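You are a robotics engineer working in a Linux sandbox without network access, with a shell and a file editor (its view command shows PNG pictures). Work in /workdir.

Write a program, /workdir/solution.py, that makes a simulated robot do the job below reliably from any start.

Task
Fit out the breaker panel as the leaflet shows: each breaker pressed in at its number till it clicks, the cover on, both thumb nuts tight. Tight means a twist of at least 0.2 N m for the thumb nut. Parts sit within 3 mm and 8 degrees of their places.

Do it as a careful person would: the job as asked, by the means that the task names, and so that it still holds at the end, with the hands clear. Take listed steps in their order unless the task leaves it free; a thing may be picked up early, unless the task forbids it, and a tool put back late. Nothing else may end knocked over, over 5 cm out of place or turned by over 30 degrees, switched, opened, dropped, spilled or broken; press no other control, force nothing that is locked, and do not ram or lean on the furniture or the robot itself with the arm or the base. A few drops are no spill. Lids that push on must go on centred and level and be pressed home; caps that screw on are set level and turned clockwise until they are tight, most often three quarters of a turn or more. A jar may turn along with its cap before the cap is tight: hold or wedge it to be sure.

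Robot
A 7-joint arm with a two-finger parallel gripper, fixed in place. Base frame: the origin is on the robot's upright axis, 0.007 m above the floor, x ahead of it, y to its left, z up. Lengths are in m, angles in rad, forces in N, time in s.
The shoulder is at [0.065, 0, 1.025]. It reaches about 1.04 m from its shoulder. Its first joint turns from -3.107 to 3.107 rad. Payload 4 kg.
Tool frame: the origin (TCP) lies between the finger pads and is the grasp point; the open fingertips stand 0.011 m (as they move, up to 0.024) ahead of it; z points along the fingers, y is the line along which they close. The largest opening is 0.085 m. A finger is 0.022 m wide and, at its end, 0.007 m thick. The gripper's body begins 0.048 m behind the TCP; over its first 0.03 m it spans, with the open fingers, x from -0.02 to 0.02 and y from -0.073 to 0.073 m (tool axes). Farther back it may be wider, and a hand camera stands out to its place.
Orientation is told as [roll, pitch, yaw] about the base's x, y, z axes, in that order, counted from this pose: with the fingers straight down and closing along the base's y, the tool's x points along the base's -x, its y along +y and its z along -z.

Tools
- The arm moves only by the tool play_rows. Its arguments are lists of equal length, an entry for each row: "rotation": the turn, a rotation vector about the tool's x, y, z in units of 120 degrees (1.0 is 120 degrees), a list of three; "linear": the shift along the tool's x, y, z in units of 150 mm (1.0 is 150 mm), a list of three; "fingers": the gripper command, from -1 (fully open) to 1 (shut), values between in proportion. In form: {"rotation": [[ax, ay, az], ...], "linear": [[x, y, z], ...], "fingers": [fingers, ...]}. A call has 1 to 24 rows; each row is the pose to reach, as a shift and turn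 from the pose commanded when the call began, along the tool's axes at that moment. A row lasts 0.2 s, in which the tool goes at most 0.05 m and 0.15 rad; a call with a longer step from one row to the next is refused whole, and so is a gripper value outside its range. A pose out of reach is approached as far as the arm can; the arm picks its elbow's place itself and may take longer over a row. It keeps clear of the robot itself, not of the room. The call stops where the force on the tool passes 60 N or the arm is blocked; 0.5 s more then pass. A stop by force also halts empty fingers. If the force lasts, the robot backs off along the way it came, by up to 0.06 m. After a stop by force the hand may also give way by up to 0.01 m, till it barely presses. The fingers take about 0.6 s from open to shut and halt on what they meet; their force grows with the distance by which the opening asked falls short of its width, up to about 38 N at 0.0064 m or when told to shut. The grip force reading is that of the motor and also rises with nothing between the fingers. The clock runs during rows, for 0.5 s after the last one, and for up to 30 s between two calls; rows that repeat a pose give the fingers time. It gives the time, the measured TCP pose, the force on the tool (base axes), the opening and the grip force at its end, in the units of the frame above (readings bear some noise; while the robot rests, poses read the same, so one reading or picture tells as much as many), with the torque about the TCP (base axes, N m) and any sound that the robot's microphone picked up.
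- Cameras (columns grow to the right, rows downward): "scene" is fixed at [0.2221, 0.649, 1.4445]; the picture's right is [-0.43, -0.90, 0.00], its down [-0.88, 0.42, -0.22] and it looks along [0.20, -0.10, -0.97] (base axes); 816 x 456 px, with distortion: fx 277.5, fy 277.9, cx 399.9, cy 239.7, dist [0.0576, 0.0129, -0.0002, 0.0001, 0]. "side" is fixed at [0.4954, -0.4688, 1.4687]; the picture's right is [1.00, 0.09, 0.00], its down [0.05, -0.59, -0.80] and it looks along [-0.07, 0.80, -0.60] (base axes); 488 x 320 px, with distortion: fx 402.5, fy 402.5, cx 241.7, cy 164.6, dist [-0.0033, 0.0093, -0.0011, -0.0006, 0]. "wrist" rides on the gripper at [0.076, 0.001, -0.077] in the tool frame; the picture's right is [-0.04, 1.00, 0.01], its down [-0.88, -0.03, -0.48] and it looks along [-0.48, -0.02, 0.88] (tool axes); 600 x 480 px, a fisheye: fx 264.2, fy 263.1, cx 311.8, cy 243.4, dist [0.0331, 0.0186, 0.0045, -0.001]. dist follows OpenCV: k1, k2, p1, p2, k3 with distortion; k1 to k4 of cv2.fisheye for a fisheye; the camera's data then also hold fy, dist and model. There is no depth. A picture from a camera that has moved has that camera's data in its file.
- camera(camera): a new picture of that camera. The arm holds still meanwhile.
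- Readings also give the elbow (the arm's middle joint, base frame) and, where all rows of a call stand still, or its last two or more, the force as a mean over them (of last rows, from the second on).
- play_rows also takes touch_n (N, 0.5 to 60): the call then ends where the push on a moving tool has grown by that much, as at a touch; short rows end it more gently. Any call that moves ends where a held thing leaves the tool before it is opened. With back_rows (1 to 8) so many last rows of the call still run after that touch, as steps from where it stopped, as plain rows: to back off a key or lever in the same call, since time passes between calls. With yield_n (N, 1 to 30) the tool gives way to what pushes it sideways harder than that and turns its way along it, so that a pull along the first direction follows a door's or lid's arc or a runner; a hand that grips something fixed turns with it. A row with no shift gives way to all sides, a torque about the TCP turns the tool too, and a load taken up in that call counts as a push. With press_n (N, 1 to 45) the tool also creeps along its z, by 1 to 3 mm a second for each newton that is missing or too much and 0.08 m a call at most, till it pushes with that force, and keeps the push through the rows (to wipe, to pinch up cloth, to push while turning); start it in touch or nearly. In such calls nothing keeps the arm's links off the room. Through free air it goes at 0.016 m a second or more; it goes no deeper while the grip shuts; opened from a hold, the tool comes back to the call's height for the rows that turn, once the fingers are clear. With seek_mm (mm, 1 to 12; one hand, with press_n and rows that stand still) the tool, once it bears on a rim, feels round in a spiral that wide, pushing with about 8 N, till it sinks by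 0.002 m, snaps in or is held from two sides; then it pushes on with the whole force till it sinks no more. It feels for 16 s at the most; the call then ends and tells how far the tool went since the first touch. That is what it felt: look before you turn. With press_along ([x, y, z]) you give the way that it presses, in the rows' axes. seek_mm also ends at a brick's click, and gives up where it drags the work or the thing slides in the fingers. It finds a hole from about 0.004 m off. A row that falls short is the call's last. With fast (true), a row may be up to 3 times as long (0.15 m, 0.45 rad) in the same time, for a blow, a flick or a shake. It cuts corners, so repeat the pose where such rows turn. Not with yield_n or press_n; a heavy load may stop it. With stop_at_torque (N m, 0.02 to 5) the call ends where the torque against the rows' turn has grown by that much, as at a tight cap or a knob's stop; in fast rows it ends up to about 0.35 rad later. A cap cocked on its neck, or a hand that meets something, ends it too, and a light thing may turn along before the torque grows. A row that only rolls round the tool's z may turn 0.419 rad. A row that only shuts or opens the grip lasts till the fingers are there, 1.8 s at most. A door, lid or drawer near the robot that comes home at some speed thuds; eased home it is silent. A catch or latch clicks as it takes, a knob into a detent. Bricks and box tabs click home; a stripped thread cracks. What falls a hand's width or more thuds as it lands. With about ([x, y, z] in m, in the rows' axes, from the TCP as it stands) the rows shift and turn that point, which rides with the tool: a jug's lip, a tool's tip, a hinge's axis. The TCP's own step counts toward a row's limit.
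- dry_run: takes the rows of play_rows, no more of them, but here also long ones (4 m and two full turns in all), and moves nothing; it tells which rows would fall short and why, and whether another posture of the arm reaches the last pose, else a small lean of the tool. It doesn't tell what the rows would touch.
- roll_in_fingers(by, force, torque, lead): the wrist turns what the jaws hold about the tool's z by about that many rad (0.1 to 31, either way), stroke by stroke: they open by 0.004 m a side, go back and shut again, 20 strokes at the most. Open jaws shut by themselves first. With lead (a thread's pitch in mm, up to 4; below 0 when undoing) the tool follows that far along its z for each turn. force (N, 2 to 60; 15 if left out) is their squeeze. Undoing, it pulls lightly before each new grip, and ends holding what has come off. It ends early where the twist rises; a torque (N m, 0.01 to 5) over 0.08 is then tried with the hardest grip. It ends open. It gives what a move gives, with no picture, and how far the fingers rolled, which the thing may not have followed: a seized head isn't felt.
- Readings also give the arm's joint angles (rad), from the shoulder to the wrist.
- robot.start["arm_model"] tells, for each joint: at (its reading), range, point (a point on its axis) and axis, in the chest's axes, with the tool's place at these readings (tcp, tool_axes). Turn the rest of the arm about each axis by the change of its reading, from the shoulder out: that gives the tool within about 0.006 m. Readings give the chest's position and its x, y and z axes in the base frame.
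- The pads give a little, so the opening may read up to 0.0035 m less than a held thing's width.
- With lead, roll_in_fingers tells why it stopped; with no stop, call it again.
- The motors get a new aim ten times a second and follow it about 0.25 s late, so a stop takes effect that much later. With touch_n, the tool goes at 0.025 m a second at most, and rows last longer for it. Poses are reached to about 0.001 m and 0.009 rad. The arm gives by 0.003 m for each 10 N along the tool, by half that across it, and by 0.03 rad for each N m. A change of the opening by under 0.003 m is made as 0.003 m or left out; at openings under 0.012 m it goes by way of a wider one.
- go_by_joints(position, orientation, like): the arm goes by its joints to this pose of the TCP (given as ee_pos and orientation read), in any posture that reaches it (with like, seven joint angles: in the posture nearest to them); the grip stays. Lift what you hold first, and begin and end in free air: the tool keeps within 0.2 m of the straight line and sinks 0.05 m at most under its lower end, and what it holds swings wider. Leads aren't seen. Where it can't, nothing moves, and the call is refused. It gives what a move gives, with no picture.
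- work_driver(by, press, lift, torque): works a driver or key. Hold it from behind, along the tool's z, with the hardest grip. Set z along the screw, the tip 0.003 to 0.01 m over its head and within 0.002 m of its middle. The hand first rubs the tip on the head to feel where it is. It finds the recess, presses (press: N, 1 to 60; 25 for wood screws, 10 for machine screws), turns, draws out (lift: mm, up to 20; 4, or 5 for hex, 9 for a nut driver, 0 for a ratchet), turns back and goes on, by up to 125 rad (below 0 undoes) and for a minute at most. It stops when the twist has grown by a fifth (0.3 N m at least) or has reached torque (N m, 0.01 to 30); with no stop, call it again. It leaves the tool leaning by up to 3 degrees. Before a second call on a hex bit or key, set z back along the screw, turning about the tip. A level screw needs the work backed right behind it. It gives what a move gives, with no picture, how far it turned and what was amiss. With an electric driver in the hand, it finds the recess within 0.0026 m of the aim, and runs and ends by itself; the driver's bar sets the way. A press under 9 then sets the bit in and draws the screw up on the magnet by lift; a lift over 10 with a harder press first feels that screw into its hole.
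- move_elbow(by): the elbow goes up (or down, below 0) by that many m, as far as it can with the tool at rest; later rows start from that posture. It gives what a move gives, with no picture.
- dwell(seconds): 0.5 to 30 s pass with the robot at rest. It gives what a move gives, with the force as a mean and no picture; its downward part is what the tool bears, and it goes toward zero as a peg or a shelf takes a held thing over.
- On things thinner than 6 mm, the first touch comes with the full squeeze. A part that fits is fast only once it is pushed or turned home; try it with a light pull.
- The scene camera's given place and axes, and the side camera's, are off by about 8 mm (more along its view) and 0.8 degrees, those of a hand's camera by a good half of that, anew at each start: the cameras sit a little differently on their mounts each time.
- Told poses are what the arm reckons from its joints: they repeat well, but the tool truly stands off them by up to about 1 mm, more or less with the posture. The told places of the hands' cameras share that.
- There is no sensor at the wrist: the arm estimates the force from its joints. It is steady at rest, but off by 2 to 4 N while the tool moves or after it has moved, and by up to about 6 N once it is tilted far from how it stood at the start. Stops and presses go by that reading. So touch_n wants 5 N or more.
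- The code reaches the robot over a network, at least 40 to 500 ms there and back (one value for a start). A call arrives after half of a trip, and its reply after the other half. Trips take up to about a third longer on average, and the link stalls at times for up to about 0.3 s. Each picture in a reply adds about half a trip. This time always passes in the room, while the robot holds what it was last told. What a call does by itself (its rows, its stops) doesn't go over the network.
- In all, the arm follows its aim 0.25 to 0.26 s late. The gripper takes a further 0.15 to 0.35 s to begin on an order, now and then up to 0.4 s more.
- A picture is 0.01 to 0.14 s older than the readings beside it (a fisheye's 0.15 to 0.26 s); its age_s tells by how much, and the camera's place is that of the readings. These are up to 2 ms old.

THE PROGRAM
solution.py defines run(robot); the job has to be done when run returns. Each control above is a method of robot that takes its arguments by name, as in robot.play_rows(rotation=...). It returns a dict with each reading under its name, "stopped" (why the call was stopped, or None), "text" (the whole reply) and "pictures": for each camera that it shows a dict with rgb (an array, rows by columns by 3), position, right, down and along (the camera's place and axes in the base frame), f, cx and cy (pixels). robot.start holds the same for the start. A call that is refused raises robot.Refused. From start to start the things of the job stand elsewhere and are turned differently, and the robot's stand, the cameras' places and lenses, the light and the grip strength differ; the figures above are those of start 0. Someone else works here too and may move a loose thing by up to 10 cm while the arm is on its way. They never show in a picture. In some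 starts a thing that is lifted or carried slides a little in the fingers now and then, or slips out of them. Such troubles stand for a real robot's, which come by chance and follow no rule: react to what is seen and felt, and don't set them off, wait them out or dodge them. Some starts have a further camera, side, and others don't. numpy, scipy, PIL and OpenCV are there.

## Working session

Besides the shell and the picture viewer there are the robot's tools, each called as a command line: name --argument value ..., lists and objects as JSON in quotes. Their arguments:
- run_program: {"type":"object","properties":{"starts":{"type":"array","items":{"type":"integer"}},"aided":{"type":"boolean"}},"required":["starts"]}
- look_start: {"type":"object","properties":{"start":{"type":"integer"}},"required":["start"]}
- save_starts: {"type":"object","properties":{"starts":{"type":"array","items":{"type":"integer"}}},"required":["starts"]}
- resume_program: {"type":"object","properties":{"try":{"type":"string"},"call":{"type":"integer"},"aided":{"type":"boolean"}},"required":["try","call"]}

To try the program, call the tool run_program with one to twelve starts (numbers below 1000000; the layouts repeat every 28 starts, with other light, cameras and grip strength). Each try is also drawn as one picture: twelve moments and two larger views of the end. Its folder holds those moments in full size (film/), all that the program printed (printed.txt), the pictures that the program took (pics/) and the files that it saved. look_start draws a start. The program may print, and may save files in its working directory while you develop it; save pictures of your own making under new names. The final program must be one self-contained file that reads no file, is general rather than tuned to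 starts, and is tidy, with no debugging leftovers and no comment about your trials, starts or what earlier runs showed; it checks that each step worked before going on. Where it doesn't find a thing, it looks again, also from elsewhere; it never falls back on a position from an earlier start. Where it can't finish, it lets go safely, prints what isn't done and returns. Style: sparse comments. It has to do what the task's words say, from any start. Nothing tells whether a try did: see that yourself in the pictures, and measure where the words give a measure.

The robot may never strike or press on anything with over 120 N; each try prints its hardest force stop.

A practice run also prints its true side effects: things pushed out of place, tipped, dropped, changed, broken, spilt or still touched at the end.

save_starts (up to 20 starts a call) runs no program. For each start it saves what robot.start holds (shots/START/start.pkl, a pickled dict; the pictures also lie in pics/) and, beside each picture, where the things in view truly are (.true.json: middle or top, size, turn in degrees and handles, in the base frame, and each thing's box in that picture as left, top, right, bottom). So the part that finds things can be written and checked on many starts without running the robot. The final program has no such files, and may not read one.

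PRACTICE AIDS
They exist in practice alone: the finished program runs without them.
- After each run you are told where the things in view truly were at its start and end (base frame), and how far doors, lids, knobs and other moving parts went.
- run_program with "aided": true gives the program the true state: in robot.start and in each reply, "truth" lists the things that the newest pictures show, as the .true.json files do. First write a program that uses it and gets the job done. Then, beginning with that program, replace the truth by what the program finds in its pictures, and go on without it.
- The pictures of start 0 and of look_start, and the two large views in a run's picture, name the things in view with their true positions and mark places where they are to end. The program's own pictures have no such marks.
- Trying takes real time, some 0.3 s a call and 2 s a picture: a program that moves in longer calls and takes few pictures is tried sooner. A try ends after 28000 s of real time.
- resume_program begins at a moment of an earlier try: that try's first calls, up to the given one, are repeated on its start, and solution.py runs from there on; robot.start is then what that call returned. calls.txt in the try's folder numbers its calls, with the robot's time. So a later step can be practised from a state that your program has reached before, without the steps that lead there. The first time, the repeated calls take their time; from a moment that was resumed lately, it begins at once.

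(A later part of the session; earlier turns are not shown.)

```bash
cd /workdir && sh mk.sh && wc -l final.py solution.py && cat mk.sh && cat final.py
```

```text
  1559 final.py
  1625 solution.py
  3184 total
cd /workdir; cat p/*.py > final.py; cat final.py dbg.py > solution.py; python -c "import solution"
"""Fit out the breaker panel: five breakers, the cover and two thumb nuts.

Everything is found with the wrist camera, by fitting solid models of the parts to the edges in its pictures.
Poses are 4 x 4 matrices in the base frame. Part shapes are in mm; their common scale is measured.
"""
import collections
import contextlib
import functools
import itertools

import cv2
import numpy as np
from scipy.spatial.transform import Rotation

MM = 1e-3
X, Y, Z = np.eye(3)
DOWN = np.diag([-1., 1., -1.])
SHOULDER = np.array([.06, 0., 1.025])
UPPER_ARM, FOREARM, HAND = .4208, .3143, .3095
WIDEST = .085

# The leaflet's plan, in its order: rating, and the middle of its seat along the panel.
SEATS = [(40, -63.5), (20, -25.4), (15, 0.), (30, 38.1), (20, 76.2)]
SEAT_Z, RIM_Z, STUD_TOP, PLATE_Z, NUT_WIDTH = 10., 56., 68., 2., 26.6
STUDS = [(-116., 20.), (116., 20.)]
HANDLES = (47.9, -60.)
CAP_TOP, CAP_MIDDLE = 61.5, 53 * MM * Z

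TABLE, BLACK, DARK, WALL, RIM, WHITE, PLATE, RED, BLUE, GREEN, ORANGE, VAGUE = range(12)
SHADES = np.log([[210, 203, 178], [25, 25, 25], [58, 58, 58], [92, 94, 98], [145, 148, 155], [215, 215, 210],
                 [160, 168, 175], [200, 75, 65], [65, 92, 175], [60, 140, 80], [210, 125, 48],
                 [128, 128, 128]]).astype(np.float32)
CAPS = {40: (ORANGE, 24.5), 30: (GREEN, 24.5), 20: (RED, 12.), 15: (BLUE, 12.)}


class Setback(Exception):
    """A step did not work out, but may be tried again."""


# ---------------------------------------------------------------- geometry

def norm(v):
    return np.linalg.norm(v, axis=-1)


def unit(v):
    return v / (norm(v)[..., None] + 1e-12)


def turn(vector):
    return cv2.Rodrigues(np.array(vector, float))[0]


def turn_of(rotation):
    return Rotation.from_matrix(rotation).as_rotvec()


def pose(place=(0, 0, 0), rotation=np.eye(3)):
    frame = np.eye(4)
    frame[:3, :3], frame[:3, 3] = rotation, place
    return frame


def inverse(frame):
    return pose(-frame[:3, 3] @ frame[:3, :3], frame[:3, :3].T)


def apply(frame, points):
    return points @ frame[:3, :3].T + frame[:3, 3]


def moved(frame, shift, spin=(0, 0, 0)):
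    return pose(frame[:3, 3] + shift, turn(spin) @ frame[:3, :3])


def corners(low, high):
    return np.array(list(itertools.product(*zip(low, high))))


# ---------------------------------------------------------------- shapes

class Prism:
    """A convex, counter-clockwise outline drawn up from z0 to z1."""

    def __init__(self, outline, z0, z1, paint, sharp=True):
        flat = np.array(outline, float) * MM
        low, high = (np.c_[flat, np.full(len(flat), z * MM)] for z in (z0, z1))
        sides = unit(np.cross(np.roll(low, -1, 0) - low, Z))
        self.normals = np.r_[sides, [Z, -Z]].astype(np.float32)
        self.offsets = np.r_[(sides * low).sum(1), z1 * MM, -z0 * MM]
        self.vertices, self.low, self.high, self.paint = np.r_[low, high], low.min(0), high.max(0), paint
        self.edges = list(zip(high, np.roll(high, -1, 0))) if sharp else []
        if sharp and z1 - z0 > 2.9:
            self.edges += list(zip(low, np.roll(low, -1, 0))) + list(zip(low, high))
        self.shifted = lambda x, y, z: Prism(np.add(outline, (x, y)), z0 + z, z1 + z, paint, sharp)

    def skin(self):
        """Points on the faces of the bounding box, and the radius that closes the gaps between them."""
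        size = self.high - self.low
        gap, radius = (.008, 0) if np.median(size) < .051 and size.max() < .075 else (.02, .006)
        grid = np.array(list(itertools.product(*map(np.linspace, self.low, self.high, (size / gap + 2).astype(int)))))
        return grid[(np.isclose(grid, self.low) | np.isclose(grid, self.high)).any(1)], radius


def box(x0, x1, y0, y1, z0, z1, paint=VAGUE, sharp=True):
    (x0, x1), (y0, y1) = sorted((x0, x1)), sorted((y0, y1))
    return Prism([(x0, y0), (x1, y0), (x1, y1), (x0, y1)], z0, z1, paint, sharp)


def disc(x, y, radius, z0, z1, paint, sides=10):
    angles = np.arange(sides) * 2 * np.pi / sides
    radius /= np.cos(np.pi / sides)
    return Prism(np.c_[x + radius * np.cos(angles), y + radius * np.sin(angles)], z0, z1, paint)


class Shape:
    """Painted prisms, points along their edges, and the boxes that the hand has to keep off."""

    def __init__(self, parts, bulk=None, spacing=.003):
        self.parts, self.bulk = parts, bulk or parts
        self.low, self.high = np.min([p.low for p in parts], 0), np.max([p.high for p in parts], 0)
        self.corners = np.array([corners(part.low, part.high) for part in self.bulk])
        self.vertices = np.concatenate([part.vertices for part in self.bulk])
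        samples = [(a + (b - a) * (k + .5) / n, unit(b - a)) for part in parts for a, b in part.edges
                   for n in [max(1, int(norm(b - a) / spacing))] for k in range(n)]
        self.points, self.tangents = np.reshape(samples, (-1, 2, 3)).transpose(1, 0, 2)

    def joined(self, other, offset):
        return Shape(self.parts + [part.shifted(*offset) for part in other.parts],
                     self.bulk + [part.shifted(*offset) for part in other.bulk], .004)


def panel_bed():
    return [box(-94.8, 94.8, -46, 70.2, 7.2, 9.9, DARK), box(-89, 89, 52.2, 67.8, 9.9, 10, WHITE),
            box(-79.8, 79.8, -69.9, -59.9, 17.9, 18, WHITE), box(-79.8, 79.8, -69.9, -59.9, 3, 17.9, WALL, False)]


def panel_shape():
    x, y = 134.6, 84.7
    walls = [(-x, x, -y, 4 - y), (-x, x, y - 4, y), (-x, 4 - x, -y, y), (x - 4, x, -y, y)]
    bulk = [box(*wall, 0, RIM_Z, WALL, False) for wall in walls] + panel_bed()
    bulk += [disc(*stud, 7, 3, RIM_Z - .1, VAGUE) for stud in STUDS]
    bulk += [disc(*stud, 2.5, RIM_Z, STUD_TOP, VAGUE) for stud in STUDS]
    bulk += [box(side * x, side * (x + 24), -11, 11, 0, 5, VAGUE, False) for side in (-1, 1)]
    trim = [box(*wall, RIM_Z, RIM_Z + .1, RIM) for wall in walls] + [box(-x, x, -y, y, 0, 3, WALL)]
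    return Shape(bulk + trim + [disc(*stud, 7, RIM_Z - .1, RIM_Z, RIM) for stud in STUDS], bulk, .005)


def cover_shape():
    x, y, wide, deep = 136.8, 86.9, 89, 21.8
    strips = [(-x, x, -y, -deep), (-x, x, deep, y), (-x, -wide, -deep, deep), (wide, x, -deep, deep)]
    bulk = [box(*strip, 0, PLATE_Z, PLATE) for strip in strips]
    bulk += [box(-24.3, 24.3, at - 5.5, at + 5.5, PLATE_Z, 19.9, DARK) for at in HANDLES]
    marks = [box(-88.6, 88.6, -41.8, -26.7, PLATE_Z, PLATE_Z + .1, WHITE)]
    return Shape(bulk + marks + [disc(*stud, 3.3, PLATE_Z, PLATE_Z + .1, TABLE) for stud in STUDS], bulk, .004)


def breaker_shape(paint, half):
    bulk = [box(-half, half, -36.9, 36.9, 0, 43.8, DARK), box(-half, half, -20.9, 20.9, 43.8, CAP_TOP, paint),
            box(6 - half, half - 6, 5.3, 12.7, CAP_TOP, 69.3, DARK)]
    screws = [disc(x, -29, 3.4, 43.8, 44.8, WHITE, 8) for x in ((-12.7, 12.7) if half > 20 else (0,))]
    return Shape(bulk + screws, bulk, .0024)


def nut_shape():
    body = [disc(0, 0, 8.5, 0, 4, DARK, 12), disc(0, 0, 13.2, 4, 15.8, DARK, 20)]
    return Shape(body + [disc(0, 0, 3, z, z + .1, BLACK) for z in (-.1, 15.8)], body)


SHAPES = {amps: breaker_shape(*cap) for amps, cap in CAPS.items()}
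SHAPES.update(panel=panel_shape(), cover=cover_shape(), nut=nut_shape(),
              bed=Shape(panel_bed() + [box(-112, 112, -76, 76, 7, 7.1, WALL), box(-125, 125, -89, 89, 6.9, 7)]))


def tip_ahead(opening):
    """How far the fingertips stand ahead of the TCP."""
    return np.sqrt(.0571 ** 2 - (.0376 - (WIDEST - opening) / 2) ** 2) - .032


@functools.lru_cache(None)
def hand_shape(opening_mm):
    y, tip = opening_mm / 2, tip_ahead(opening_mm * MM) / MM
    parts = [box(-38, 38, -44, 44, -140, -78), box(-32, 32, -44, 44, -78, -60)]
    for s in (-1, 1):
        parts += [box(-11, 11, s * y, s * (y + 8), tip - 16, tip), box(-11, 11, s * y, s * (y + 14), tip - 37, tip - 16),
                  box(-20, 20, s * (y - 4), s * (y + 22), tip - 45, tip - 37),
                  box(-20, 20, s * (y - 14), s * (y + 31), tip - 62, tip - 45),
                  box(-20, 20, s * (y - 28), s * (y / 2 + 52), -95, tip - 62)]
    return Shape(parts, parts + [box(38, 106, -36, 36, -118, -71), box(-60, 75, -47, 47, -175, -118),
                                 box(-60, -38, -35, 35, -118, -85), box(-47, 47, -47, 47, -360, -175)])


class Thing:
    def __init__(self, kind, frame, scale=1., shape=None):
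        self.kind, self.frame, self.scale, self.shape = kind, frame, scale, shape or SHAPES[kind]

    def at(self, frame):
        return Thing(self.kind, frame, self.scale, self.shape)

    def world(self, points):
        return apply(self.frame, np.asarray(points) * self.scale)

    @property
    def centre(self):
        return self.world((self.shape.low + self.shape.high) / 2)

    @property
    def outline(self):
        return self.world(corners(self.shape.low, self.shape.high))

    @property
    def bottom(self):
        return self.world(self.shape.vertices)[:, 2].min()

    @property
    def radius(self):
        return norm(self.shape.high - self.shape.low) * self.scale / 2

    def laid(self, spot, rotation):
        """The same thing turned so, resting with its middle over the spot."""
        turned = self.at(pose(rotation=rotation))
        return self.at(pose(spot - np.r_[turned.centre[:2], turned.bottom], rotation))


def cast(things, origin, rays):
    """Distance and paint of the first surface along each ray."""
    depth, paint = np.full(len(rays), 9., np.float32), np.full(len(rays), TABLE)
    for thing in things:
        towards = thing.centre - origin
        near = np.flatnonzero(towards @ towards - (rays @ towards) ** 2 < thing.radius ** 2)
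        if not len(near):
            continue
        start = apply(inverse(thing.frame), origin) / thing.scale
        local = (rays[near] @ thing.frame[:3, :3] / thing.scale).T.astype(np.float32)
        for part in thing.shape.parts:
            rate = part.normals @ local
            rate[rate == 0] = 1e-9
            reach = (part.offsets - part.normals @ start).astype(np.float32)[:, None] / rate
            enter, leave = np.where(rate < 0, reach, 0).max(0), np.where(rate > 0, reach, 9).min(0)
            hit = (enter < leave) & (enter < depth[near])
            depth[near[hit]], paint[near[hit]] = enter[hit], part.paint
    return depth, paint


# ---------------------------------------------------------------- vision

def camera_frame(picture):
    u, _, v = np.linalg.svd(np.array([picture['right'], picture['down'], picture['along']], float).T)
    return pose(picture['position'], u @ v)


class Mount:
    """The wrist camera's pose on the tool: as told, and as measured."""

    def __init__(self, told):
        self.told, self.frame = told, told


class View:
    def __init__(self, picture, mount, opening):
        self.mount, self.tool = mount, camera_frame(picture) @ inverse(mount.told)
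        self.rgb = np.asarray(picture['rgb'], np.float32)
        self.focal = np.array([picture['f'], picture.get('fy', picture['f'])])
        self.middle = np.array([picture['cx'], picture['cy']])
        self.bend = np.r_[1., picture['dist'][:4]][::-1]
        self.hand = Thing('hand', self.tool, shape=hand_shape(round(opening / MM)))
        lit = np.pad(self.rgb.max(2) > 12, 1).astype(np.uint8)
        self.clear = cv2.fillConvexPoly(np.zeros_like(lit), cv2.convexHull(cv2.findNonZero(
            cv2.erode(lit, np.ones((5, 5))))), 1)[1:-1, 1:-1].copy()
        for part in self.hand.shape.parts:
            pixels = self.project(self.hand.world(corners(part.low, part.high)))
            cv2.fillConvexPoly(self.clear, cv2.convexHull(pixels.round().astype(np.int32)), 0)
        self.clear = cv2.erode(self.clear, np.ones((9, 9)))

    @property
    def eye(self):
        return self.tool @ self.mount.frame

    def project(self, points):
        local = apply(inverse(self.eye), points)
        off = norm(local[..., :2]) + 1e-12
        angle = np.arctan2(off, local[..., 2]).clip(0, 1.6)
        return local[..., :2] * (angle * np.polyval(self.bend, angle ** 2) / off)[..., None] * self.focal + self.middle

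    def rays(self, pixels):
        flat = (pixels - self.middle) / self.focal
        angles = np.linspace(0, 1.6, 400)
        angle = np.interp(norm(flat), angles * np.polyval(self.bend, angles ** 2), angles)[..., None]
        return np.concatenate([unit(flat) * np.sin(angle), np.cos(angle)], -1) @ self.eye[:3, :3].T

    def on_level(self, pixels, height):
        rays, origin = self.rays(pixels), self.eye[:3, 3]
        return origin + rays * ((height - origin[2]) / np.minimum(rays[..., 2], -.01))[..., None]

    def shows(self, points):
        return sample(self.clear, self.project(np.atleast_2d(points))[None], cv2.INTER_NEAREST)[0] > 0

    def steepness(self, point):
        return unit(self.eye[:3, 3] - point)[2]


def sample(image, pixels, method=cv2.INTER_LINEAR):
    return cv2.remap(image, pixels.astype(np.float32), None, method)


def trace(view, thing, others, reach):
    """Find the thing's edges within reach pixels of where they should be.

    Gives the model points that should show, their edge normals and their offsets in the picture (nan: not found).
    """
    points, origin = thing.world(thing.shape.points), view.eye[:3, 3]
    keep = view.shows(points)
    keep[keep] = cast([thing, *others], origin, unit(points[keep] - origin))[0] > norm(points[keep] - origin) - 4e-4
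    points, pixels = points[keep], view.project(points[keep])
    along = unit(view.project(points + 1e-4 * thing.shape.tangents[keep] @ thing.frame[:3, :3].T) - pixels)
    across = along[:, ::-1] * [-1, 1]
    before, after = cast([thing, *others], origin,
                         view.rays(np.r_[pixels - 1.5 * across, pixels + 1.5 * across]))[1].reshape(2, -1)
    keep = (before != after) & (before != VAGUE) & (after != VAGUE)
    if thing.kind != 'panel':
        keep &= ~np.isin([before, after], (DARK, WALL)).all(0)
    points, pixels, along, across = points[keep], pixels[keep], along[keep], across[keep]
    if not len(points):
        return points, across, np.zeros(0)
    change = unit(np.exp(SHADES[after[keep]]) - np.exp(SHADES[before[keep]]))
    steps = np.arange(-reach - 1.5, reach + 1.6, .5)
    line = pixels[:, None] + steps[:, None] * across[:, None]
    colour = np.mean([sample(view.rgb, line + k * along[:, None], cv2.INTER_CUBIC) for k in (-1.5, -.5, .5, 1.5)], 0)
    profile = (colour * change[:, None]).sum(2)
    slope = profile[:, 4:] - profile[:, :-4]
    left, top, right, steps = slope[:, :-2], slope[:, 1:-1], slope[:, 2:], steps[3:-3]
    merit = np.where((top >= left) & (top >= right) & (top > 9), top, 0) * np.exp(-.7 * (steps / reach) ** 2)
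    best = np.arange(len(points)), merit.argmax(1)
    fine = .25 * (left - right)[best] / np.minimum((left + right - 2 * top)[best], -1e-6)
< truncated lines 341-1244 >
...pose from where the hand is now."""
        view, others = self.arm.look(), self.others(thing)
        score, seen = best_fit([view], [thing], others, reaches=(12, 7, 4, 3))
        if thing.kind != 'cover':
            twin = pose(Z * .0158 * thing.scale, OVERTURNED) if thing.kind == 'nut' else pose(rotation=turn(Z * np.pi))
            rival = best_fit([view], [seen.at(seen.frame @ twin)], others)
            score, seen = rival if rival[0] > score + .1 * (thing.kind == 'nut') else (score, seen)
        if score < .45:
            raise Setback(f'the {name_of(thing.kind)} is not where it was')
        return seen

    def pick(self, thing, grip):
        """Take the thing and lift it a little; False if a closer look asks for a new plan."""
        arm = self.arm
        self.travel(moved(thing.frame @ grip.frame, Z * LOOK_HEIGHT))
        planned, thing.frame = thing.at(thing.frame), self.close_look(thing).frame
        if apart(thing, planned) > .005:
            return False
        if thing.kind == 'nut' and abs(thing.frame[2, 2]) > .9:
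            thing.frame = moved(planned.frame, thing.centre - planned.centre)
        goal = thing.frame @ grip.frame
        entry = goal @ pose(-Z * .005)
        self.misses.append(goal)
        arm.set_jaws(grip.opening)
        arm.settle(backed(entry, .04))
        if not arm.play([entry, goal], touch_n=12):
            raise Setback(f'the fingers met something beside the {name_of(thing.kind)}')
        arm.set_jaws(0)
        self.loose.remove(thing)
        self.held, self.source = thing.at(inverse(arm.frame) @ thing.frame), (arm.frame, grip)
        self.check_grip()
        view = arm.look()
        seen = fit([view], thing, self.others(), slack=(.002, .002, .0003, 0, 0, .03), reaches=(9, 5, 3, 3))
        if support([view], seen, self.others()) > .4:
            self.held = seen.at(inverse(view.tool) @ seen.frame)
        arm.follow(between(arm.frame, moved(goal, Z * LIFT_HEIGHT), .012))
        self.check_grip()
        return True

    def remeasure(self, view):
        """See how the held thing sits in the fingers now."""
        self.check_grip()
        before, others = self.held.at(view.tool @ self.held.frame), self.others()
        slack = np.array([.003, .003, .003, .05, .05, .02])
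        score, seen = best_fit([view], [before], others, slack=slack, reaches=(5, 3, 3))
        if score < .8:
            guesses = [before.at(view.tool @ pose([x, 0, z], turn(Y * pivot)) @ self.held.frame)
                       for x, z, pivot in itertools.product((0, -.012, .012), (0, .006, .015), (0, -.25, .25))]
            slid = best_fit([view], guesses, others, slack=4 * slack, reaches=(20, 14, 9, 6, 4, 3, 3))
            score, seen = slid if slid[0] > score + .08 else (score, seen)
        if score < .4:
            raise Setback(f'the {name_of(before.kind)} has shifted in the fingers')
        if apart(seen, before) > .001 and score > support([view], before, others) + .2:
            self.held = seen.at(inverse(view.tool) @ seen.frame)

    def tool_for(self, place, above=0.):
        return moved(place, Z * above) @ inverse(self.held.frame)

    def release(self, opening=None):
        arm = self.arm
        arm.set_jaws(opening or self.source[1].opening)
        self.held = None
        arm.glide(from_polar(*raised(to_polar(arm.aim), arm.aim[2, 3] + LOOK_HEIGHT)), .02)

    def set_down(self, target):
        arm = self.arm
        self.travel(self.tool_for(target.frame, LIFT_HEIGHT))
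        self.remeasure(arm.look())
        arm.follow(between(arm.frame, self.tool_for(target.frame, .012), .012))
        arm.glide(self.tool_for(target.frame, -.0005), .005, touch_n=8)
        self.loose.append(target)
        self.release()

    def fetch(self, kind, place):
        """Get a part into the hand the way it is fitted, setting it down in between as often as that takes."""
        for _ in range(8):
            thing, move = self.plan(kind, place)
            if self.pick(thing, move.grip):
                if not move.target:
                    return
                self.set_down(move.target)
        raise Setback(f'the {name_of(kind)} does not stay as it is put')

    def plan(self, kind, place):
        """The next move of a part of this kind, or of one that is in its way."""
        def nearest(things, point):
            return sorted(things, key=lambda thing: norm(thing.centre - point))

        parts = nearest((thing for thing in self.loose if thing.kind == kind), self.arm.frame[:3, 3])
        parts.sort(key=lambda part: norm(part.centre - self.panel.centre) > self.panel.radius)
        for part in parts:
            move = self.planner(part).next_move(part, place)
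            if move:
                return part, move
        for count, part in itertools.product((2, 3, 4), parts):
            crowd = nearest(self.loose, part.centre)[:count]
            wish = self.planner(*crowd).next_move(part, place)
            hand = wish and hand_at(part.frame @ wish.grip.frame, WIDEST)
            for other in crowd[:0:-1] if wish else ():
                move = self.planner(other).regrip(other, place, [hand, other])
                if move:
                    return other, move
        raise Setback(f'there is no way to take the {name_of(kind)}' if parts else f'no {name_of(kind)} is seen')

    # ---- fitting

    def sight(self, view, offset, *parts):
        """The place on the panel as the picture shows it from this posture, past the parts in the way."""
        parts = [*parts, self.held.at(view.tool @ self.held.frame)] if self.held else list(parts)
        slack = (.0003, .0003, .0002, 0, 0, .001)
        return self.place_of(offset, fit([view], self.panel, self.others()[1:] + parts, slack, (4, 3, 3)))

    def height_over(self, place):
        return (self.arm.frame @ self.held.frame - place)[2, 3]

    def line_up(self, offset, above, shift):
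        """Hold the part over its place, look at both, and correct the difference."""
        arm, shift = self.arm, self.panel.frame[:3, :3] @ shift
        arm.follow(between(arm.frame, self.tool_for(moved(self.place_of(offset), shift), above), .02))
        view = arm.look()
        self.remeasure(view)
        return self.sight(view, offset)

    def fit_breaker(self, offset):
        arm, axes, aside = self.arm, self.panel.frame[:3, :3], .004 * X
        self.travel(self.tool_for(moved(self.place_of(offset), axes @ aside), .09))
        place = self.line_up(offset, .09, aside)
        arm.settle(self.tool_for(moved(place, axes @ aside), .085))
        if not arm.glide(self.tool_for(moved(place, axes @ aside), .018), touch_n=10):
            raise Setback('the breaker met something over its seat')
        for nudge in NUDGES:
            place = moved(self.line_up(offset, .018, aside), axes @ nudge)
            arm.settle(self.tool_for(place, .016))
            clicked = self.press(place)
            arm.glide(self.tool_for(place, 0 if clicked else .018), .008)
            if clicked:
                return self.release()
        raise Setback('the breaker does not click in')

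    def press(self, place):
        """Push down harder step by step, until the breaker clicks or proves to stand on something."""
        arm = self.arm
        for depth in np.arange(-.012, .04, .004):
            arm.glide(self.tool_for(place, -depth), .005)
            height = self.height_over(place)
            if ('snap' in arm.heard or 'click' in arm.heard) and height < .004:
                return True
            self.check_grip()
            if arm.stopped or arm.force[2] > (10 if height > .004 else 48) or norm(arm.force[:2]) > 25:
                return False
        return False

    def fit_cover(self, offset):
        arm, axes = self.arm, self.panel.frame[:3, :3]
        self.travel(self.tool_for(self.place_of(offset), .045))
        self.line_up(offset, .045, 0 * X)
        for nudge in NUDGES:
            place = moved(self.line_up(offset, .022, 0 * X), axes @ nudge)
            arm.settle(self.tool_for(place, .02))
            arm.glide(self.tool_for(place, -.001), .004, touch_n=7)
            view = arm.look()
            self.remeasure(view)
            if apart(self.held.at(view.tool @ self.held.frame), self.held.at(place)) < .005:
                return self.release()
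            arm.glide(moved(arm.aim, Z * .025), .008)
        raise Setback('the cover does not go down over the studs')

    def fit_nut(self, offset):
        """The strokes are short and lie across the row of breakers, so that the open fingers stay off it."""
        arm, place = self.arm, self.place_of(offset)
        across = np.diag([np.sign(offset[0]), -np.sign(offset[0]), -1]) @ turn(-Z * .7)
        width = NUT_WIDTH * MM * self.panel.scale
        grip = pose(Z * (.0045 + tip_ahead(width)), across)
        if self.held:
            self.held = self.held.at(pose(self.held.frame[:3, 3], across.T))
        self.travel(moved(place @ grip, Z * .032))
        view = arm.look()
        place = self.sight(view, offset)
        if self.held:
            self.remeasure(view)
            if not any(self.start_thread(moved(place, 1.5 * nudge)) for nudge in NUDGES[1:6]):
                raise Setback('the nut does not take on its stud')
            place[:2, 3] = (place + arm.frame @ self.held.frame)[:2, 3] / 2
        self.held = None
        self.tighten(place @ grip, width)
        self.release(width + .006)

    def start_thread(self, place):
        """Feel the nut onto its stud, turn it under a light push, and try it with a light pull."""
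        arm = self.arm
        arm.settle(self.tool_for(place, .02))
        self.check_grip()
        arm.send([pose()] * 3, press_n=10, seek_mm=5)
        if arm.stopped or self.height_over(place) < .007:
            arm.send([pose(Z * .0035)])
            arm.roll(0, STROKE, .21)
            self.check_grip()
            before = arm.frame[2, 3]
            for pull in np.arange(0, .016, .003):
                arm.send([pose(-Z * .003)])
                if arm.frame[2, 3] - before > .0012:
                    break
                if pull > .005 and arm.force[2] < -7:
                    return arm.send([pose(Z * pull)])
        arm.send([pose(-Z * .02)])
        self.remeasure(arm.look())
        return False

    def tighten(self, first, width):
        arm, idle, firm, astray = self.arm, [], 0, True
        for _ in range(50):
            if astray:
                arm.set_jaws(width + .006)
                arm.settle(first)
            else:
                arm.roll(width + .006, -STROKE)
            idle.append(arm.twist)
            astray = not arm.roll(0, STROKE, .21, stop_at_torque=.4) or arm.twist - np.median(idle) > 1.4 * TIGHT
            if abs(arm.opening - width) > .004:
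                break
            if astray:
                twists = []
                for _ in range(5):
                    arm.roll(0, .05)
                    twists.append(arm.twist - np.median(idle))
                firm += np.mean(twists) > 1.4 * TIGHT
                if np.mean(twists) > 2.2 * TIGHT or firm == 3:
                    return
        self.release(width + .006)
        raise Setback('the nut does not get tight')

    def confirm(self, kind, offset):
        """See that the part sits in its place now that it is let go."""
        view, part = self.arm.look(), Thing(kind, self.place_of(offset), self.panel.scale)
        part = part.at(self.sight(view, offset, part))
        score, seen = best_fit([view], [part], self.others(), slack=(.003, .003, .001, .01, .01, .03))
        if score < .4 or apart(seen, part) > .005:
            raise Setback(f'the {name_of(kind)} does not sit in its place')

    def press_again(self):
        """Press on the fitted breakers with shut fingers, after one was heard to come loose."""
        arm = self.arm
        for _, x in SEATS[:len(STEPS) - len(self.steps)]:
            cap = self.place_of((x, -7, SEAT_Z + CAP_TOP))
            touch = min((cap @ pose(Z * tip_ahead(0), way) for way in (OVERTURNED, DOWN)), key=strain)
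            self.travel(moved(touch, Z * .04))
            arm.set_jaws(0)
            arm.settle(moved(touch, Z * .012))
            arm.send([pose()] * 24, press_n=42)
            arm.send([pose(-Z * .03), pose(-Z * .06)])
        arm.popped = False

    def fit_next(self):
        kind, offset = self.steps[0]
        place = self.place_of(offset)
        there = [thing for thing in self.loose if thing.kind == kind
                 and apart(thing, thing.at(place)) < {'nut': .009, 'cover': .003}.get(kind, 0)]
        if there:
            self.loose.remove(there[0])
        else:
            self.fetch(kind, place)
        if self.held or kind == 'nut':
            {'cover': self.fit_cover, 'nut': self.fit_nut}.get(kind, self.fit_breaker)(offset)
            self.confirm(kind, offset)
        self.panel.shape = self.panel.shape.joined(SHAPES[kind], offset)
        del self.steps[0]
        if self.arm.popped:
            self.press_again()

    # ---- the whole

    def rise(self):
        arm, here = self.arm, to_polar(self.arm.frame)
        arm.aim = arm.frame
        arm.play(sweep([here, raised(here, max(here[2], self.table + .16))]))
        arm.jaws, goal = WIDEST, from_polar(here[0], .5, self.table + .31, np.clip(here[3], -2, 2))
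        arm.play(self.planner().route(goal) or sweep([to_polar(arm.frame), to_polar(goal)]))

    def put_back(self):
        """Set what is still held down where it was taken from."""
        arm, (home, _) = self.arm, self.source
        arm.set_jaws(0)
        if arm.opening > .005:
            arm.glide(moved(arm.aim, Z * .02), .01)
            arm.play(self.planner().route(moved(home, Z * LIFT_HEIGHT), arm.opening, self.held) or [arm.aim])
            arm.glide(moved(arm.aim, Z * (home - arm.aim)[2, 3]), .005, touch_n=6)
            self.release(min(WIDEST, arm.opening + .012))

    def clear_hand(self):
        """Empty the hand and raise it; gives the place where it was let go."""
        if self.held:
            with contextlib.suppress(Setback):
                self.put_back()
        self.held, place = None, self.arm.frame[:3, 3]
        self.rise()
        return place

    def run(self):
        setbacks = 0
        while self.steps and setbacks < ATTEMPTS:
            try:
                if not self.panel:
                    self.measure_panel()
                    self.survey()
                elif setbacks:
                    self.survey(self.clear_hand())
                self.fit_next()
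                setbacks = 0
            except Setback as trouble:
                print(f'Setback: {trouble}.')
                setbacks += 1
        if self.panel:
            with contextlib.suppress(Setback):
                self.clear_hand()


def run(robot):
    job = Job(robot)
    job.run()
    left = ', '.join(name_of(kind) for kind, _ in job.steps)
    print(f'Not done: {left}.' if left else 'The panel is fitted out.')
```

run_program --starts '[50,51,52,53,54,55,56,57,58,59,60,61]'

```text
start 50: the program ran to its end; ended at 1361 s after 752 calls; force stops 0; side effects: none; picture: runs/024_start50/film.png
truly, at the start (base frame, m): panel cover middle [0.657, -0.214, 0.748], turned -7.0 degrees; forty amp breaker middle [0.633, 0.406, 0.763], turned -19.0 degrees; twenty amp breaker middle [0.488, 0.34, 0.75], turned 84.0 degrees; fifteen amp breaker middle [0.539, 0.431, 0.774], turned -110.0 degrees; thirty amp breaker middle [0.51, 0.626, 0.763], turned -48.0 degrees; twenty amp breaker middle [0.439, 0.49, 0.75], turned -131.0 degrees; thumb nut middle [0.423, -0.054, 0.746], turned -175.0 degrees; thumb nut middle [0.467, -0.172, 0.746], turned -169.0 degrees
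truly, at the end (base frame, m): panel cover middle [0.602, 0.144, 0.806], turned -93.0 degrees; forty amp breaker middle [0.607, 0.209, 0.785], turned -93.0 degrees; twenty amp breaker middle [0.604, 0.17, 0.785], turned -93.0 degrees; fifteen amp breaker middle [0.603, 0.143, 0.785], turned -93.0 degrees; thirty amp breaker middle [0.601, 0.103, 0.785], turned -93.0 degrees; twenty amp breaker middle [0.599, 0.064, 0.785], turned -93.0 degrees; thumb nut middle [0.63, 0.264, 0.806], turned -51.0 degrees; thumb nut middle [0.617, 0.02, 0.806], turned 145.0 degrees; leaflet middle [0.824, 0.122, 0.865], turned -100.0 degrees
Setback: the part slipped out of the fingers.
LEFT [] 1184s

start 51: the program ran to its end; ended at 1138 s after 685 calls; force stops 0; side effects: none; picture: runs/024_start51/film.png
truly, at the start (base frame, m): panel cover middle [0.685, 0.167, 0.744], turned -51.0 degrees; forty amp breaker middle [0.292, 0.548, 0.76], turned -177.0 degrees; twenty amp breaker middle [0.148, 0.46, 0.747], turned 149.0 degrees; fifteen amp breaker middle [0.076, 0.651, 0.747], turned -160.0 degrees; thirty amp breaker middle [0.279, 0.746, 0.76], turned -43.0 degrees; twenty amp breaker middle [0.234, 0.652, 0.747], turned -66.0 degrees; thumb nut middle [0.443, 0.126, 0.742], turned 70.0 degrees; thumb nut middle [0.497, 0.02, 0.742], turned -4.0 degrees
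truly, at the end (base frame, m): panel cover middle [0.383, 0.35, 0.803], turned -48.0 degrees; forty amp breaker middle [0.339, 0.4, 0.781], turned -49.0 degrees; twenty amp breaker middle [0.366, 0.37, 0.781], turned -48.0 degrees; fifteen amp breaker middle [0.384, 0.35, 0.781], turned -48.0 degrees; thirty amp breaker middle [0.41, 0.319, 0.781], turned -49.0 degrees; twenty amp breaker middle [0.437, 0.289, 0.781], turned -49.0 degrees; thumb nut middle [0.318, 0.456, 0.803], turned -3.0 degrees; thumb nut middle [0.481, 0.271, 0.803], turned 74.0 degrees; leaflet middle [0.657, 0.538, 0.864], turned -48.0 degrees
LEFT [] 1010s

start 52: the program ran to its end; ended at 1152 s after 746 calls; force stops 0; side effects: none; picture: runs/024_start52/film.png
truly, at the start (base frame, m): panel cover middle [0.507, 0.298, 0.756], turned 139.0 degrees; forty amp breaker middle [0.099, 0.659, 0.771], turned -27.0 degrees; twenty amp breaker middle [0.019, 0.501, 0.758], turned -53.0 degrees; fifteen amp breaker middle [-0.016, 0.584, 0.758], turned 163.0 degrees; thirty amp breaker middle [0.044, 0.794, 0.771], turned 157.0 degrees; twenty amp breaker middle [-0.133, 0.657, 0.758], turned -160.0 degrees; thumb nut middle [0.36, 0.169, 0.754], turned -6.0 degrees; thumb nut middle [0.401, 0.041, 0.754], turned 175.0 degrees
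truly, at the end (base frame, m): panel cover middle [0.244, 0.453, 0.811], turned -46.0 degrees; forty amp breaker middle [0.201, 0.498, 0.79], turned -46.0 degrees; twenty amp breaker middle [0.227, 0.471, 0.79], turned -46.0 degrees; fifteen amp breaker middle [0.244, 0.453, 0.79], turned -46.0 degrees; thirty amp breaker middle [0.27, 0.426, 0.79], turned -46.0 degrees; twenty amp breaker middle [0.297, 0.4, 0.79], turned -46.0 degrees; thumb nut middle [0.178, 0.549, 0.811], turned -124.0 degrees; thumb nut middle [0.338, 0.385, 0.811], turned -117.0 degrees; leaflet middle [0.361, 0.687, 0.883], turned -48.0 degrees
Setback: the 30 A breaker is not where it was.
Setback: the part slipped out of the fingers.
LEFT [] 1045s

start 53: the program ran to its end; ended at 1436 s after 782 calls; force stops 0; side effects: none; picture: runs/024_start53/film.png
truly, at the start (base frame, m): panel cover middle [0.723, -0.101, 0.754], turned -82.0 degrees; forty amp breaker middle [0.71, 0.413, 0.769], turned -145.0 degrees; twenty amp breaker middle [0.466, 0.369, 0.756], turned -17.0 degrees; fifteen amp breaker middle [0.467, 0.469, 0.779], turned -56.0 degrees; thirty amp breaker middle [0.62, 0.653, 0.769], turned 174.0 degrees; twenty amp breaker middle [0.579, 0.505, 0.756], turned 112.0 degrees; thumb nut middle [0.565, -0.131, 0.752], turned -101.0 degrees; thumb nut middle [0.514, -0.166, 0.752], turned 89.0 degrees
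truly, at the end (base frame, m): panel cover middle [0.615, 0.219, 0.809], turned -85.0 degrees; forty amp breaker middle [0.609, 0.281, 0.789], turned -86.0 degrees; twenty amp breaker middle [0.612, 0.243, 0.789], turned -85.0 degrees; fifteen amp breaker middle [0.614, 0.218, 0.789], turned -86.0 degrees; thirty amp breaker middle [0.618, 0.18, 0.789], turned -85.0 degrees; twenty amp breaker middle [0.621, 0.142, 0.789], turned -86.0 degrees; thumb nut middle [0.625, 0.335, 0.809], turned 136.0 degrees; thumb nut middle [0.644, 0.103, 0.809], turned 109.0 degrees; leaflet middle [0.919, 0.209, 0.886], turned -87.0 degrees
Setback: the part slipped out of the fingers.
LEFT [] 1297s

start 54: the program ran to its end; ended at 998 s after 676 calls; force stops 0; side effects: none; picture: runs/024_start54/film.png
truly, at the start (base frame, m): panel cover middle [0.485, -0.318, 0.754], turned -90.0 degrees; forty amp breaker middle [0.661, 0.383, 0.77], turned 88.0 degrees; twenty amp breaker middle [0.443, 0.35, 0.757], turned 126.0 degrees; fifteen amp breaker middle [0.379, 0.286, 0.757], turned -173.0 degrees; thirty amp breaker middle [0.593, 0.297, 0.77], turned -93.0 degrees; twenty amp breaker middle [0.446, 0.536, 0.757], turned -79.0 degrees; thumb nut middle [0.302, -0.179, 0.752], turned -180.0 degrees; thumb nut middle [0.292, -0.291, 0.752], turned 44.0 degrees; leaflet middle [0.828, 0.072, 0.877], turned -93.0 degrees
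truly, at the end (base frame, m): panel cover middle [0.479, 0.037, 0.813], turned -97.0 degrees; forty amp breaker middle [0.487, 0.103, 0.791], turned -97.0 degrees; twenty amp breaker middle [0.482, 0.064, 0.791], turned -97.0 degrees; fifteen amp breaker middle [0.479, 0.038, 0.791], turned -97.0 degrees; thirty amp breaker middle [0.474, -0.002, 0.791], turned -97.0 degrees; twenty amp breaker middle [0.47, -0.041, 0.791], turned -97.0 degrees; thumb nut middle [0.514, 0.156, 0.813], turned -14.0 degrees; thumb nut middle [0.485, -0.086, 0.813], turned 18.0 degrees; leaflet middle [0.828, 0.072, 0.877], turned -93.0 degrees
LEFT [] 932s

start 55: the program ran to its end; ended at 1235 s after 667 calls; force stops 0; side effects: none; picture: runs/024_start55/film.png
truly, at the start (base frame, m): panel cover middle [0.711, 0.105, 0.743], turned 121.0 degrees; forty amp breaker middle [0.269, 0.599, 0.757], turned -100.0 degrees; twenty amp breaker middle [0.181, 0.493, 0.745], turned 28.0 degrees; fifteen amp breaker middle [0.15, 0.402, 0.745], turned 109.0 degrees; thirty amp breaker middle [0.117, 0.773, 0.766], turned 82.0 degrees; twenty amp breaker middle [0.104, 0.537, 0.745], turned 57.0 degrees; thumb nut middle [0.645, 0.303, 0.741], turned 106.0 degrees; thumb nut middle [0.384, 0.181, 0.741], turned 52.0 degrees
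truly, at the end (base frame, m): panel cover middle [0.39, 0.403, 0.795], turned -44.0 degrees; forty amp breaker middle [0.346, 0.444, 0.776], turned -44.0 degrees; twenty amp breaker middle [0.372, 0.419, 0.776], turned -44.0 degrees; fifteen amp breaker middle [0.389, 0.403, 0.776], turned -44.0 degrees; thirty amp breaker middle [0.415, 0.378, 0.776], turned -44.0 degrees; twenty amp breaker middle [0.44, 0.353, 0.776], turned -44.0 degrees; thumb nut middle [0.481, 0.34, 0.795], turned -146.0 degrees; thumb nut middle [0.323, 0.492, 0.795], turned -44.0 degrees; leaflet middle [0.647, 0.539, 0.877], turned -39.0 degrees
LEFT [] 1089s

start 56: the program ran to its end; ended at 1341 s after 876 calls; force stops 0; side effects: none; picture: runs/024_start56/film.png
truly, at the start (base frame, m): panel cover middle [0.684, 0.219, 0.743], turned -40.0 degrees; forty amp breaker middle [0.418, 0.618, 0.758], turned 171.0 degrees; twenty amp breaker middle [0.2, 0.439, 0.745], turned -106.0 degrees; fifteen amp breaker middle [0.085, 0.687, 0.745], turned -67.0 degrees; thirty amp breaker middle [0.239, 0.753, 0.758], turned 91.0 degrees; twenty amp breaker middle [0.147, 0.585, 0.745], turned 103.0 degrees; thumb nut middle [0.437, 0.168, 0.741], turned -135.0 degrees; thumb nut middle [0.539, 0.078, 0.741], turned -164.0 degrees
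truly, at the end (base frame, m): panel cover middle [0.42, 0.415, 0.798], turned -46.0 degrees; forty amp breaker middle [0.376, 0.46, 0.778], turned -46.0 degrees; twenty amp breaker middle [0.472, 0.36, 0.778], turned -46.0 degrees; fifteen amp breaker middle [0.42, 0.415, 0.778], turned -47.0 degrees; thirty amp breaker middle [0.446, 0.388, 0.778], turned -46.0 degrees; twenty amp breaker middle [0.402, 0.433, 0.778], turned -46.0 degrees; thumb nut middle [0.354, 0.512, 0.798], turned -156.0 degrees; thumb nut middle [0.514, 0.345, 0.798], turned -1.0 degrees; leaflet middle [0.685, 0.62, 0.876], turned -51.0 degrees
Setback: the part slipped out of the fingers.
Setback: the part slipped out of the fingers.
Setback: the cover is not in the fingers as it should be.
Setback: the part slipped out of the fingers.
LEFT [] 1200s

start 57: the program ran to its end; ended at 975 s after 654 calls; force stops 0; side effects: none; picture: runs/024_start57/film.png
truly, at the start (base frame, m): panel cover middle [0.607, -0.196, 0.751], turned -99.0 degrees; forty amp breaker middle [0.575, 0.57, 0.766], turned 10.0 degrees; twenty amp breaker middle [0.398, 0.426, 0.753], turned -160.0 degrees; fifteen amp breaker middle [0.428, 0.591, 0.753], turned 90.0 degrees; thirty amp breaker middle [0.675, 0.452, 0.766], turned 78.0 degrees; twenty amp breaker middle [0.529, 0.431, 0.753], turned 180.0 degrees; thumb nut middle [0.383, -0.049, 0.749], turned -90.0 degrees; thumb nut middle [0.429, -0.146, 0.749], turned 42.0 degrees
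truly, at the end (base frame, m): panel cover middle [0.528, 0.173, 0.808], turned -91.0 degrees; forty amp breaker middle [0.528, 0.238, 0.787], turned -91.0 degrees; twenty amp breaker middle [0.528, 0.199, 0.787], turned -91.0 degrees; fifteen amp breaker middle [0.527, 0.173, 0.787], turned -91.0 degrees; thirty amp breaker middle [0.526, 0.135, 0.787], turned -91.0 degrees; twenty amp breaker middle [0.526, 0.096, 0.787], turned -91.0 degrees; thumb nut middle [0.55, 0.292, 0.808], turned 92.0 degrees; thumb nut middle [0.545, 0.054, 0.808], turned 41.0 degrees; leaflet middle [0.878, 0.121, 0.864], turned -101.0 degrees
Setback: the fingers met something beside the 20 A breaker.
LEFT [] 931s

start 58: the program ran to its end; ended at 1023 s after 714 calls; force stops 0; side effects: none; picture: runs/024_start58/film.png
truly, at the start (base frame, m): panel cover middle [0.582, 0.173, 0.745], turned 124.0 degrees; forty amp breaker middle [0.142, 0.805, 0.76], turned -41.0 degrees; twenty amp breaker middle [0.104, 0.497, 0.747], turned 142.0 degrees; fifteen amp breaker middle [0.073, 0.723, 0.747], turned -22.0 degrees; thirty amp breaker middle [0.2, 0.66, 0.76], turned -170.0 degrees; twenty amp breaker middle [0.04, 0.567, 0.747], turned 54.0 degrees; thumb nut middle [0.33, 0.229, 0.743], turned -96.0 degrees; thumb nut middle [0.406, 0.09, 0.743], turned 176.0 degrees
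truly, at the end (base frame, m): panel cover middle [0.289, 0.416, 0.798], turned -45.0 degrees; forty amp breaker middle [0.247, 0.46, 0.779], turned -45.0 degrees; twenty amp breaker middle [0.272, 0.435, 0.779], turned -45.0 degrees; fifteen amp breaker middle [0.289, 0.418, 0.779], turned -45.0 degrees; thirty amp breaker middle [0.315, 0.392, 0.779], turned -45.0 degrees; twenty amp breaker middle [0.34, 0.366, 0.779], turned -45.0 degrees; thumb nut middle [0.224, 0.51, 0.798], turned -64.0 degrees; thumb nut middle [0.381, 0.352, 0.798], turned 58.0 degrees; leaflet middle [0.59, 0.573, 0.863], turned -61.0 degrees
LEFT [] 966s

start 59: the program ran to its end; ended at 1028 s after 696 calls; force stops 0; side effects: none; picture: runs/024_start59/film.png
truly, at the start (base frame, m): panel cover middle [0.589, -0.18, 0.742], turned -48.0 degrees; forty amp breaker middle [0.475, 0.585, 0.758], turned 61.0 degrees; twenty amp breaker middle [0.355, 0.494, 0.745], turned -53.0 degrees; fifteen amp breaker middle [0.34, 0.615, 0.745], turned -174.0 degrees; thirty amp breaker middle [0.662, 0.441, 0.758], turned -70.0 degrees; twenty amp breaker middle [0.504, 0.426, 0.745], turned 67.0 degrees; thumb nut middle [0.495, -0.005, 0.74], turned 7.0 degrees; thumb nut middle [0.406, -0.207, 0.74], turned -31.0 degrees
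truly, at the end (base frame, m): panel cover middle [0.526, 0.191, 0.801], turned -85.0 degrees; forty amp breaker middle [0.52, 0.257, 0.779], turned -84.0 degrees; twenty amp breaker middle [0.534, 0.112, 0.779], turned -84.0 degrees; fifteen amp breaker middle [0.526, 0.191, 0.779], turned -84.0 degrees; thirty amp breaker middle [0.53, 0.151, 0.779], turned -84.0 degrees; twenty amp breaker middle [0.523, 0.217, 0.779], turned -84.0 degrees; thumb nut middle [0.535, 0.314, 0.801], turned 115.0 degrees; thumb nut middle [0.559, 0.072, 0.801], turned -160.0 degrees; leaflet middle [0.868, 0.262, 0.865], turned -87.0 degrees
LEFT [] 937s

start 60: the program ran to its end; ended at 1015 s after 681 calls; force stops 0; side effects: none; picture: runs/024_start60/film.png
truly, at the start (base frame, m): panel cover middle [0.629, 0.398, 0.745], turned -135.0 degrees; forty amp breaker middle [0.074, 0.805, 0.759], turned 125.0 degrees; twenty amp breaker middle [0.069, 0.538, 0.769], turned -32.0 degrees; fifteen amp breaker middle [-0.038, 0.57, 0.747], turned -77.0 degrees; thirty amp breaker middle [0.177, 0.726, 0.759], turned 112.0 degrees; twenty amp breaker middle [-0.126, 0.619, 0.747], turned 52.0 degrees; thumb nut middle [0.398, 0.272, 0.743], turned 25.0 degrees; thumb nut middle [0.382, 0.141, 0.743], turned 176.0 degrees
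truly, at the end (base frame, m): panel cover middle [0.243, 0.483, 0.799], turned -41.0 degrees; forty amp breaker middle [0.196, 0.522, 0.779], turned -40.0 degrees; twenty amp breaker middle [0.224, 0.498, 0.779], turned -41.0 degrees; fifteen amp breaker middle [0.242, 0.482, 0.779], turned -41.0 degrees; thirty amp breaker middle [0.27, 0.458, 0.779], turned -40.0 degrees; twenty amp breaker middle [0.298, 0.434, 0.779], turned -41.0 degrees; thumb nut middle [0.17, 0.57, 0.799], turned -42.0 degrees; thumb nut middle [0.34, 0.424, 0.799], turned -60.0 degrees; leaflet middle [0.469, 0.74, 0.861], turned -46.0 degrees
Setback: the part slipped out of the fingers.
Setback: the part slipped out of the fingers.
LEFT [] 985s

start 61: the program ran to its end; ended at 1230 s after 684 calls; force stops 0; side effects: none; picture: runs/024_start61/film.png
truly, at the start (base frame, m): panel cover middle [0.668, 0.25, 0.753], turned 118.0 degrees; forty amp breaker middle [0.161, 0.881, 0.768], turned -33.0 degrees; twenty amp breaker middle [0.093, 0.488, 0.755], turned 127.0 degrees; fifteen amp breaker middle [0.057, 0.63, 0.779], turned -66.0 degrees; thirty amp breaker middle [0.141, 0.698, 0.768], turned 116.0 degrees; twenty amp breaker middle [-0.015, 0.699, 0.755], turned -41.0 degrees; thumb nut middle [0.417, 0.26, 0.751], turned 154.0 degrees; thumb nut middle [0.494, 0.164, 0.751], turned -77.0 degrees
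truly, at the end (base frame, m): panel cover middle [0.315, 0.477, 0.811], turned -47.0 degrees; forty amp breaker middle [0.269, 0.524, 0.79], turned -47.0 degrees; twenty amp breaker middle [0.297, 0.495, 0.79], turned -47.0 degrees; fifteen amp breaker middle [0.315, 0.475, 0.79], turned -47.0 degrees; thirty amp breaker middle [0.342, 0.446, 0.79], turned -47.0 degrees; twenty amp breaker middle [0.37, 0.417, 0.79], turned -47.0 degrees; thumb nut middle [0.246, 0.579, 0.811], turned -28.0 degrees; thumb nut middle [0.414, 0.4, 0.811], turned -63.0 degrees; leaflet middle [0.476, 0.691, 0.884], turned -28.0 degrees
Setback: the part slipped out of the fingers.
LEFT [] 1087s
```

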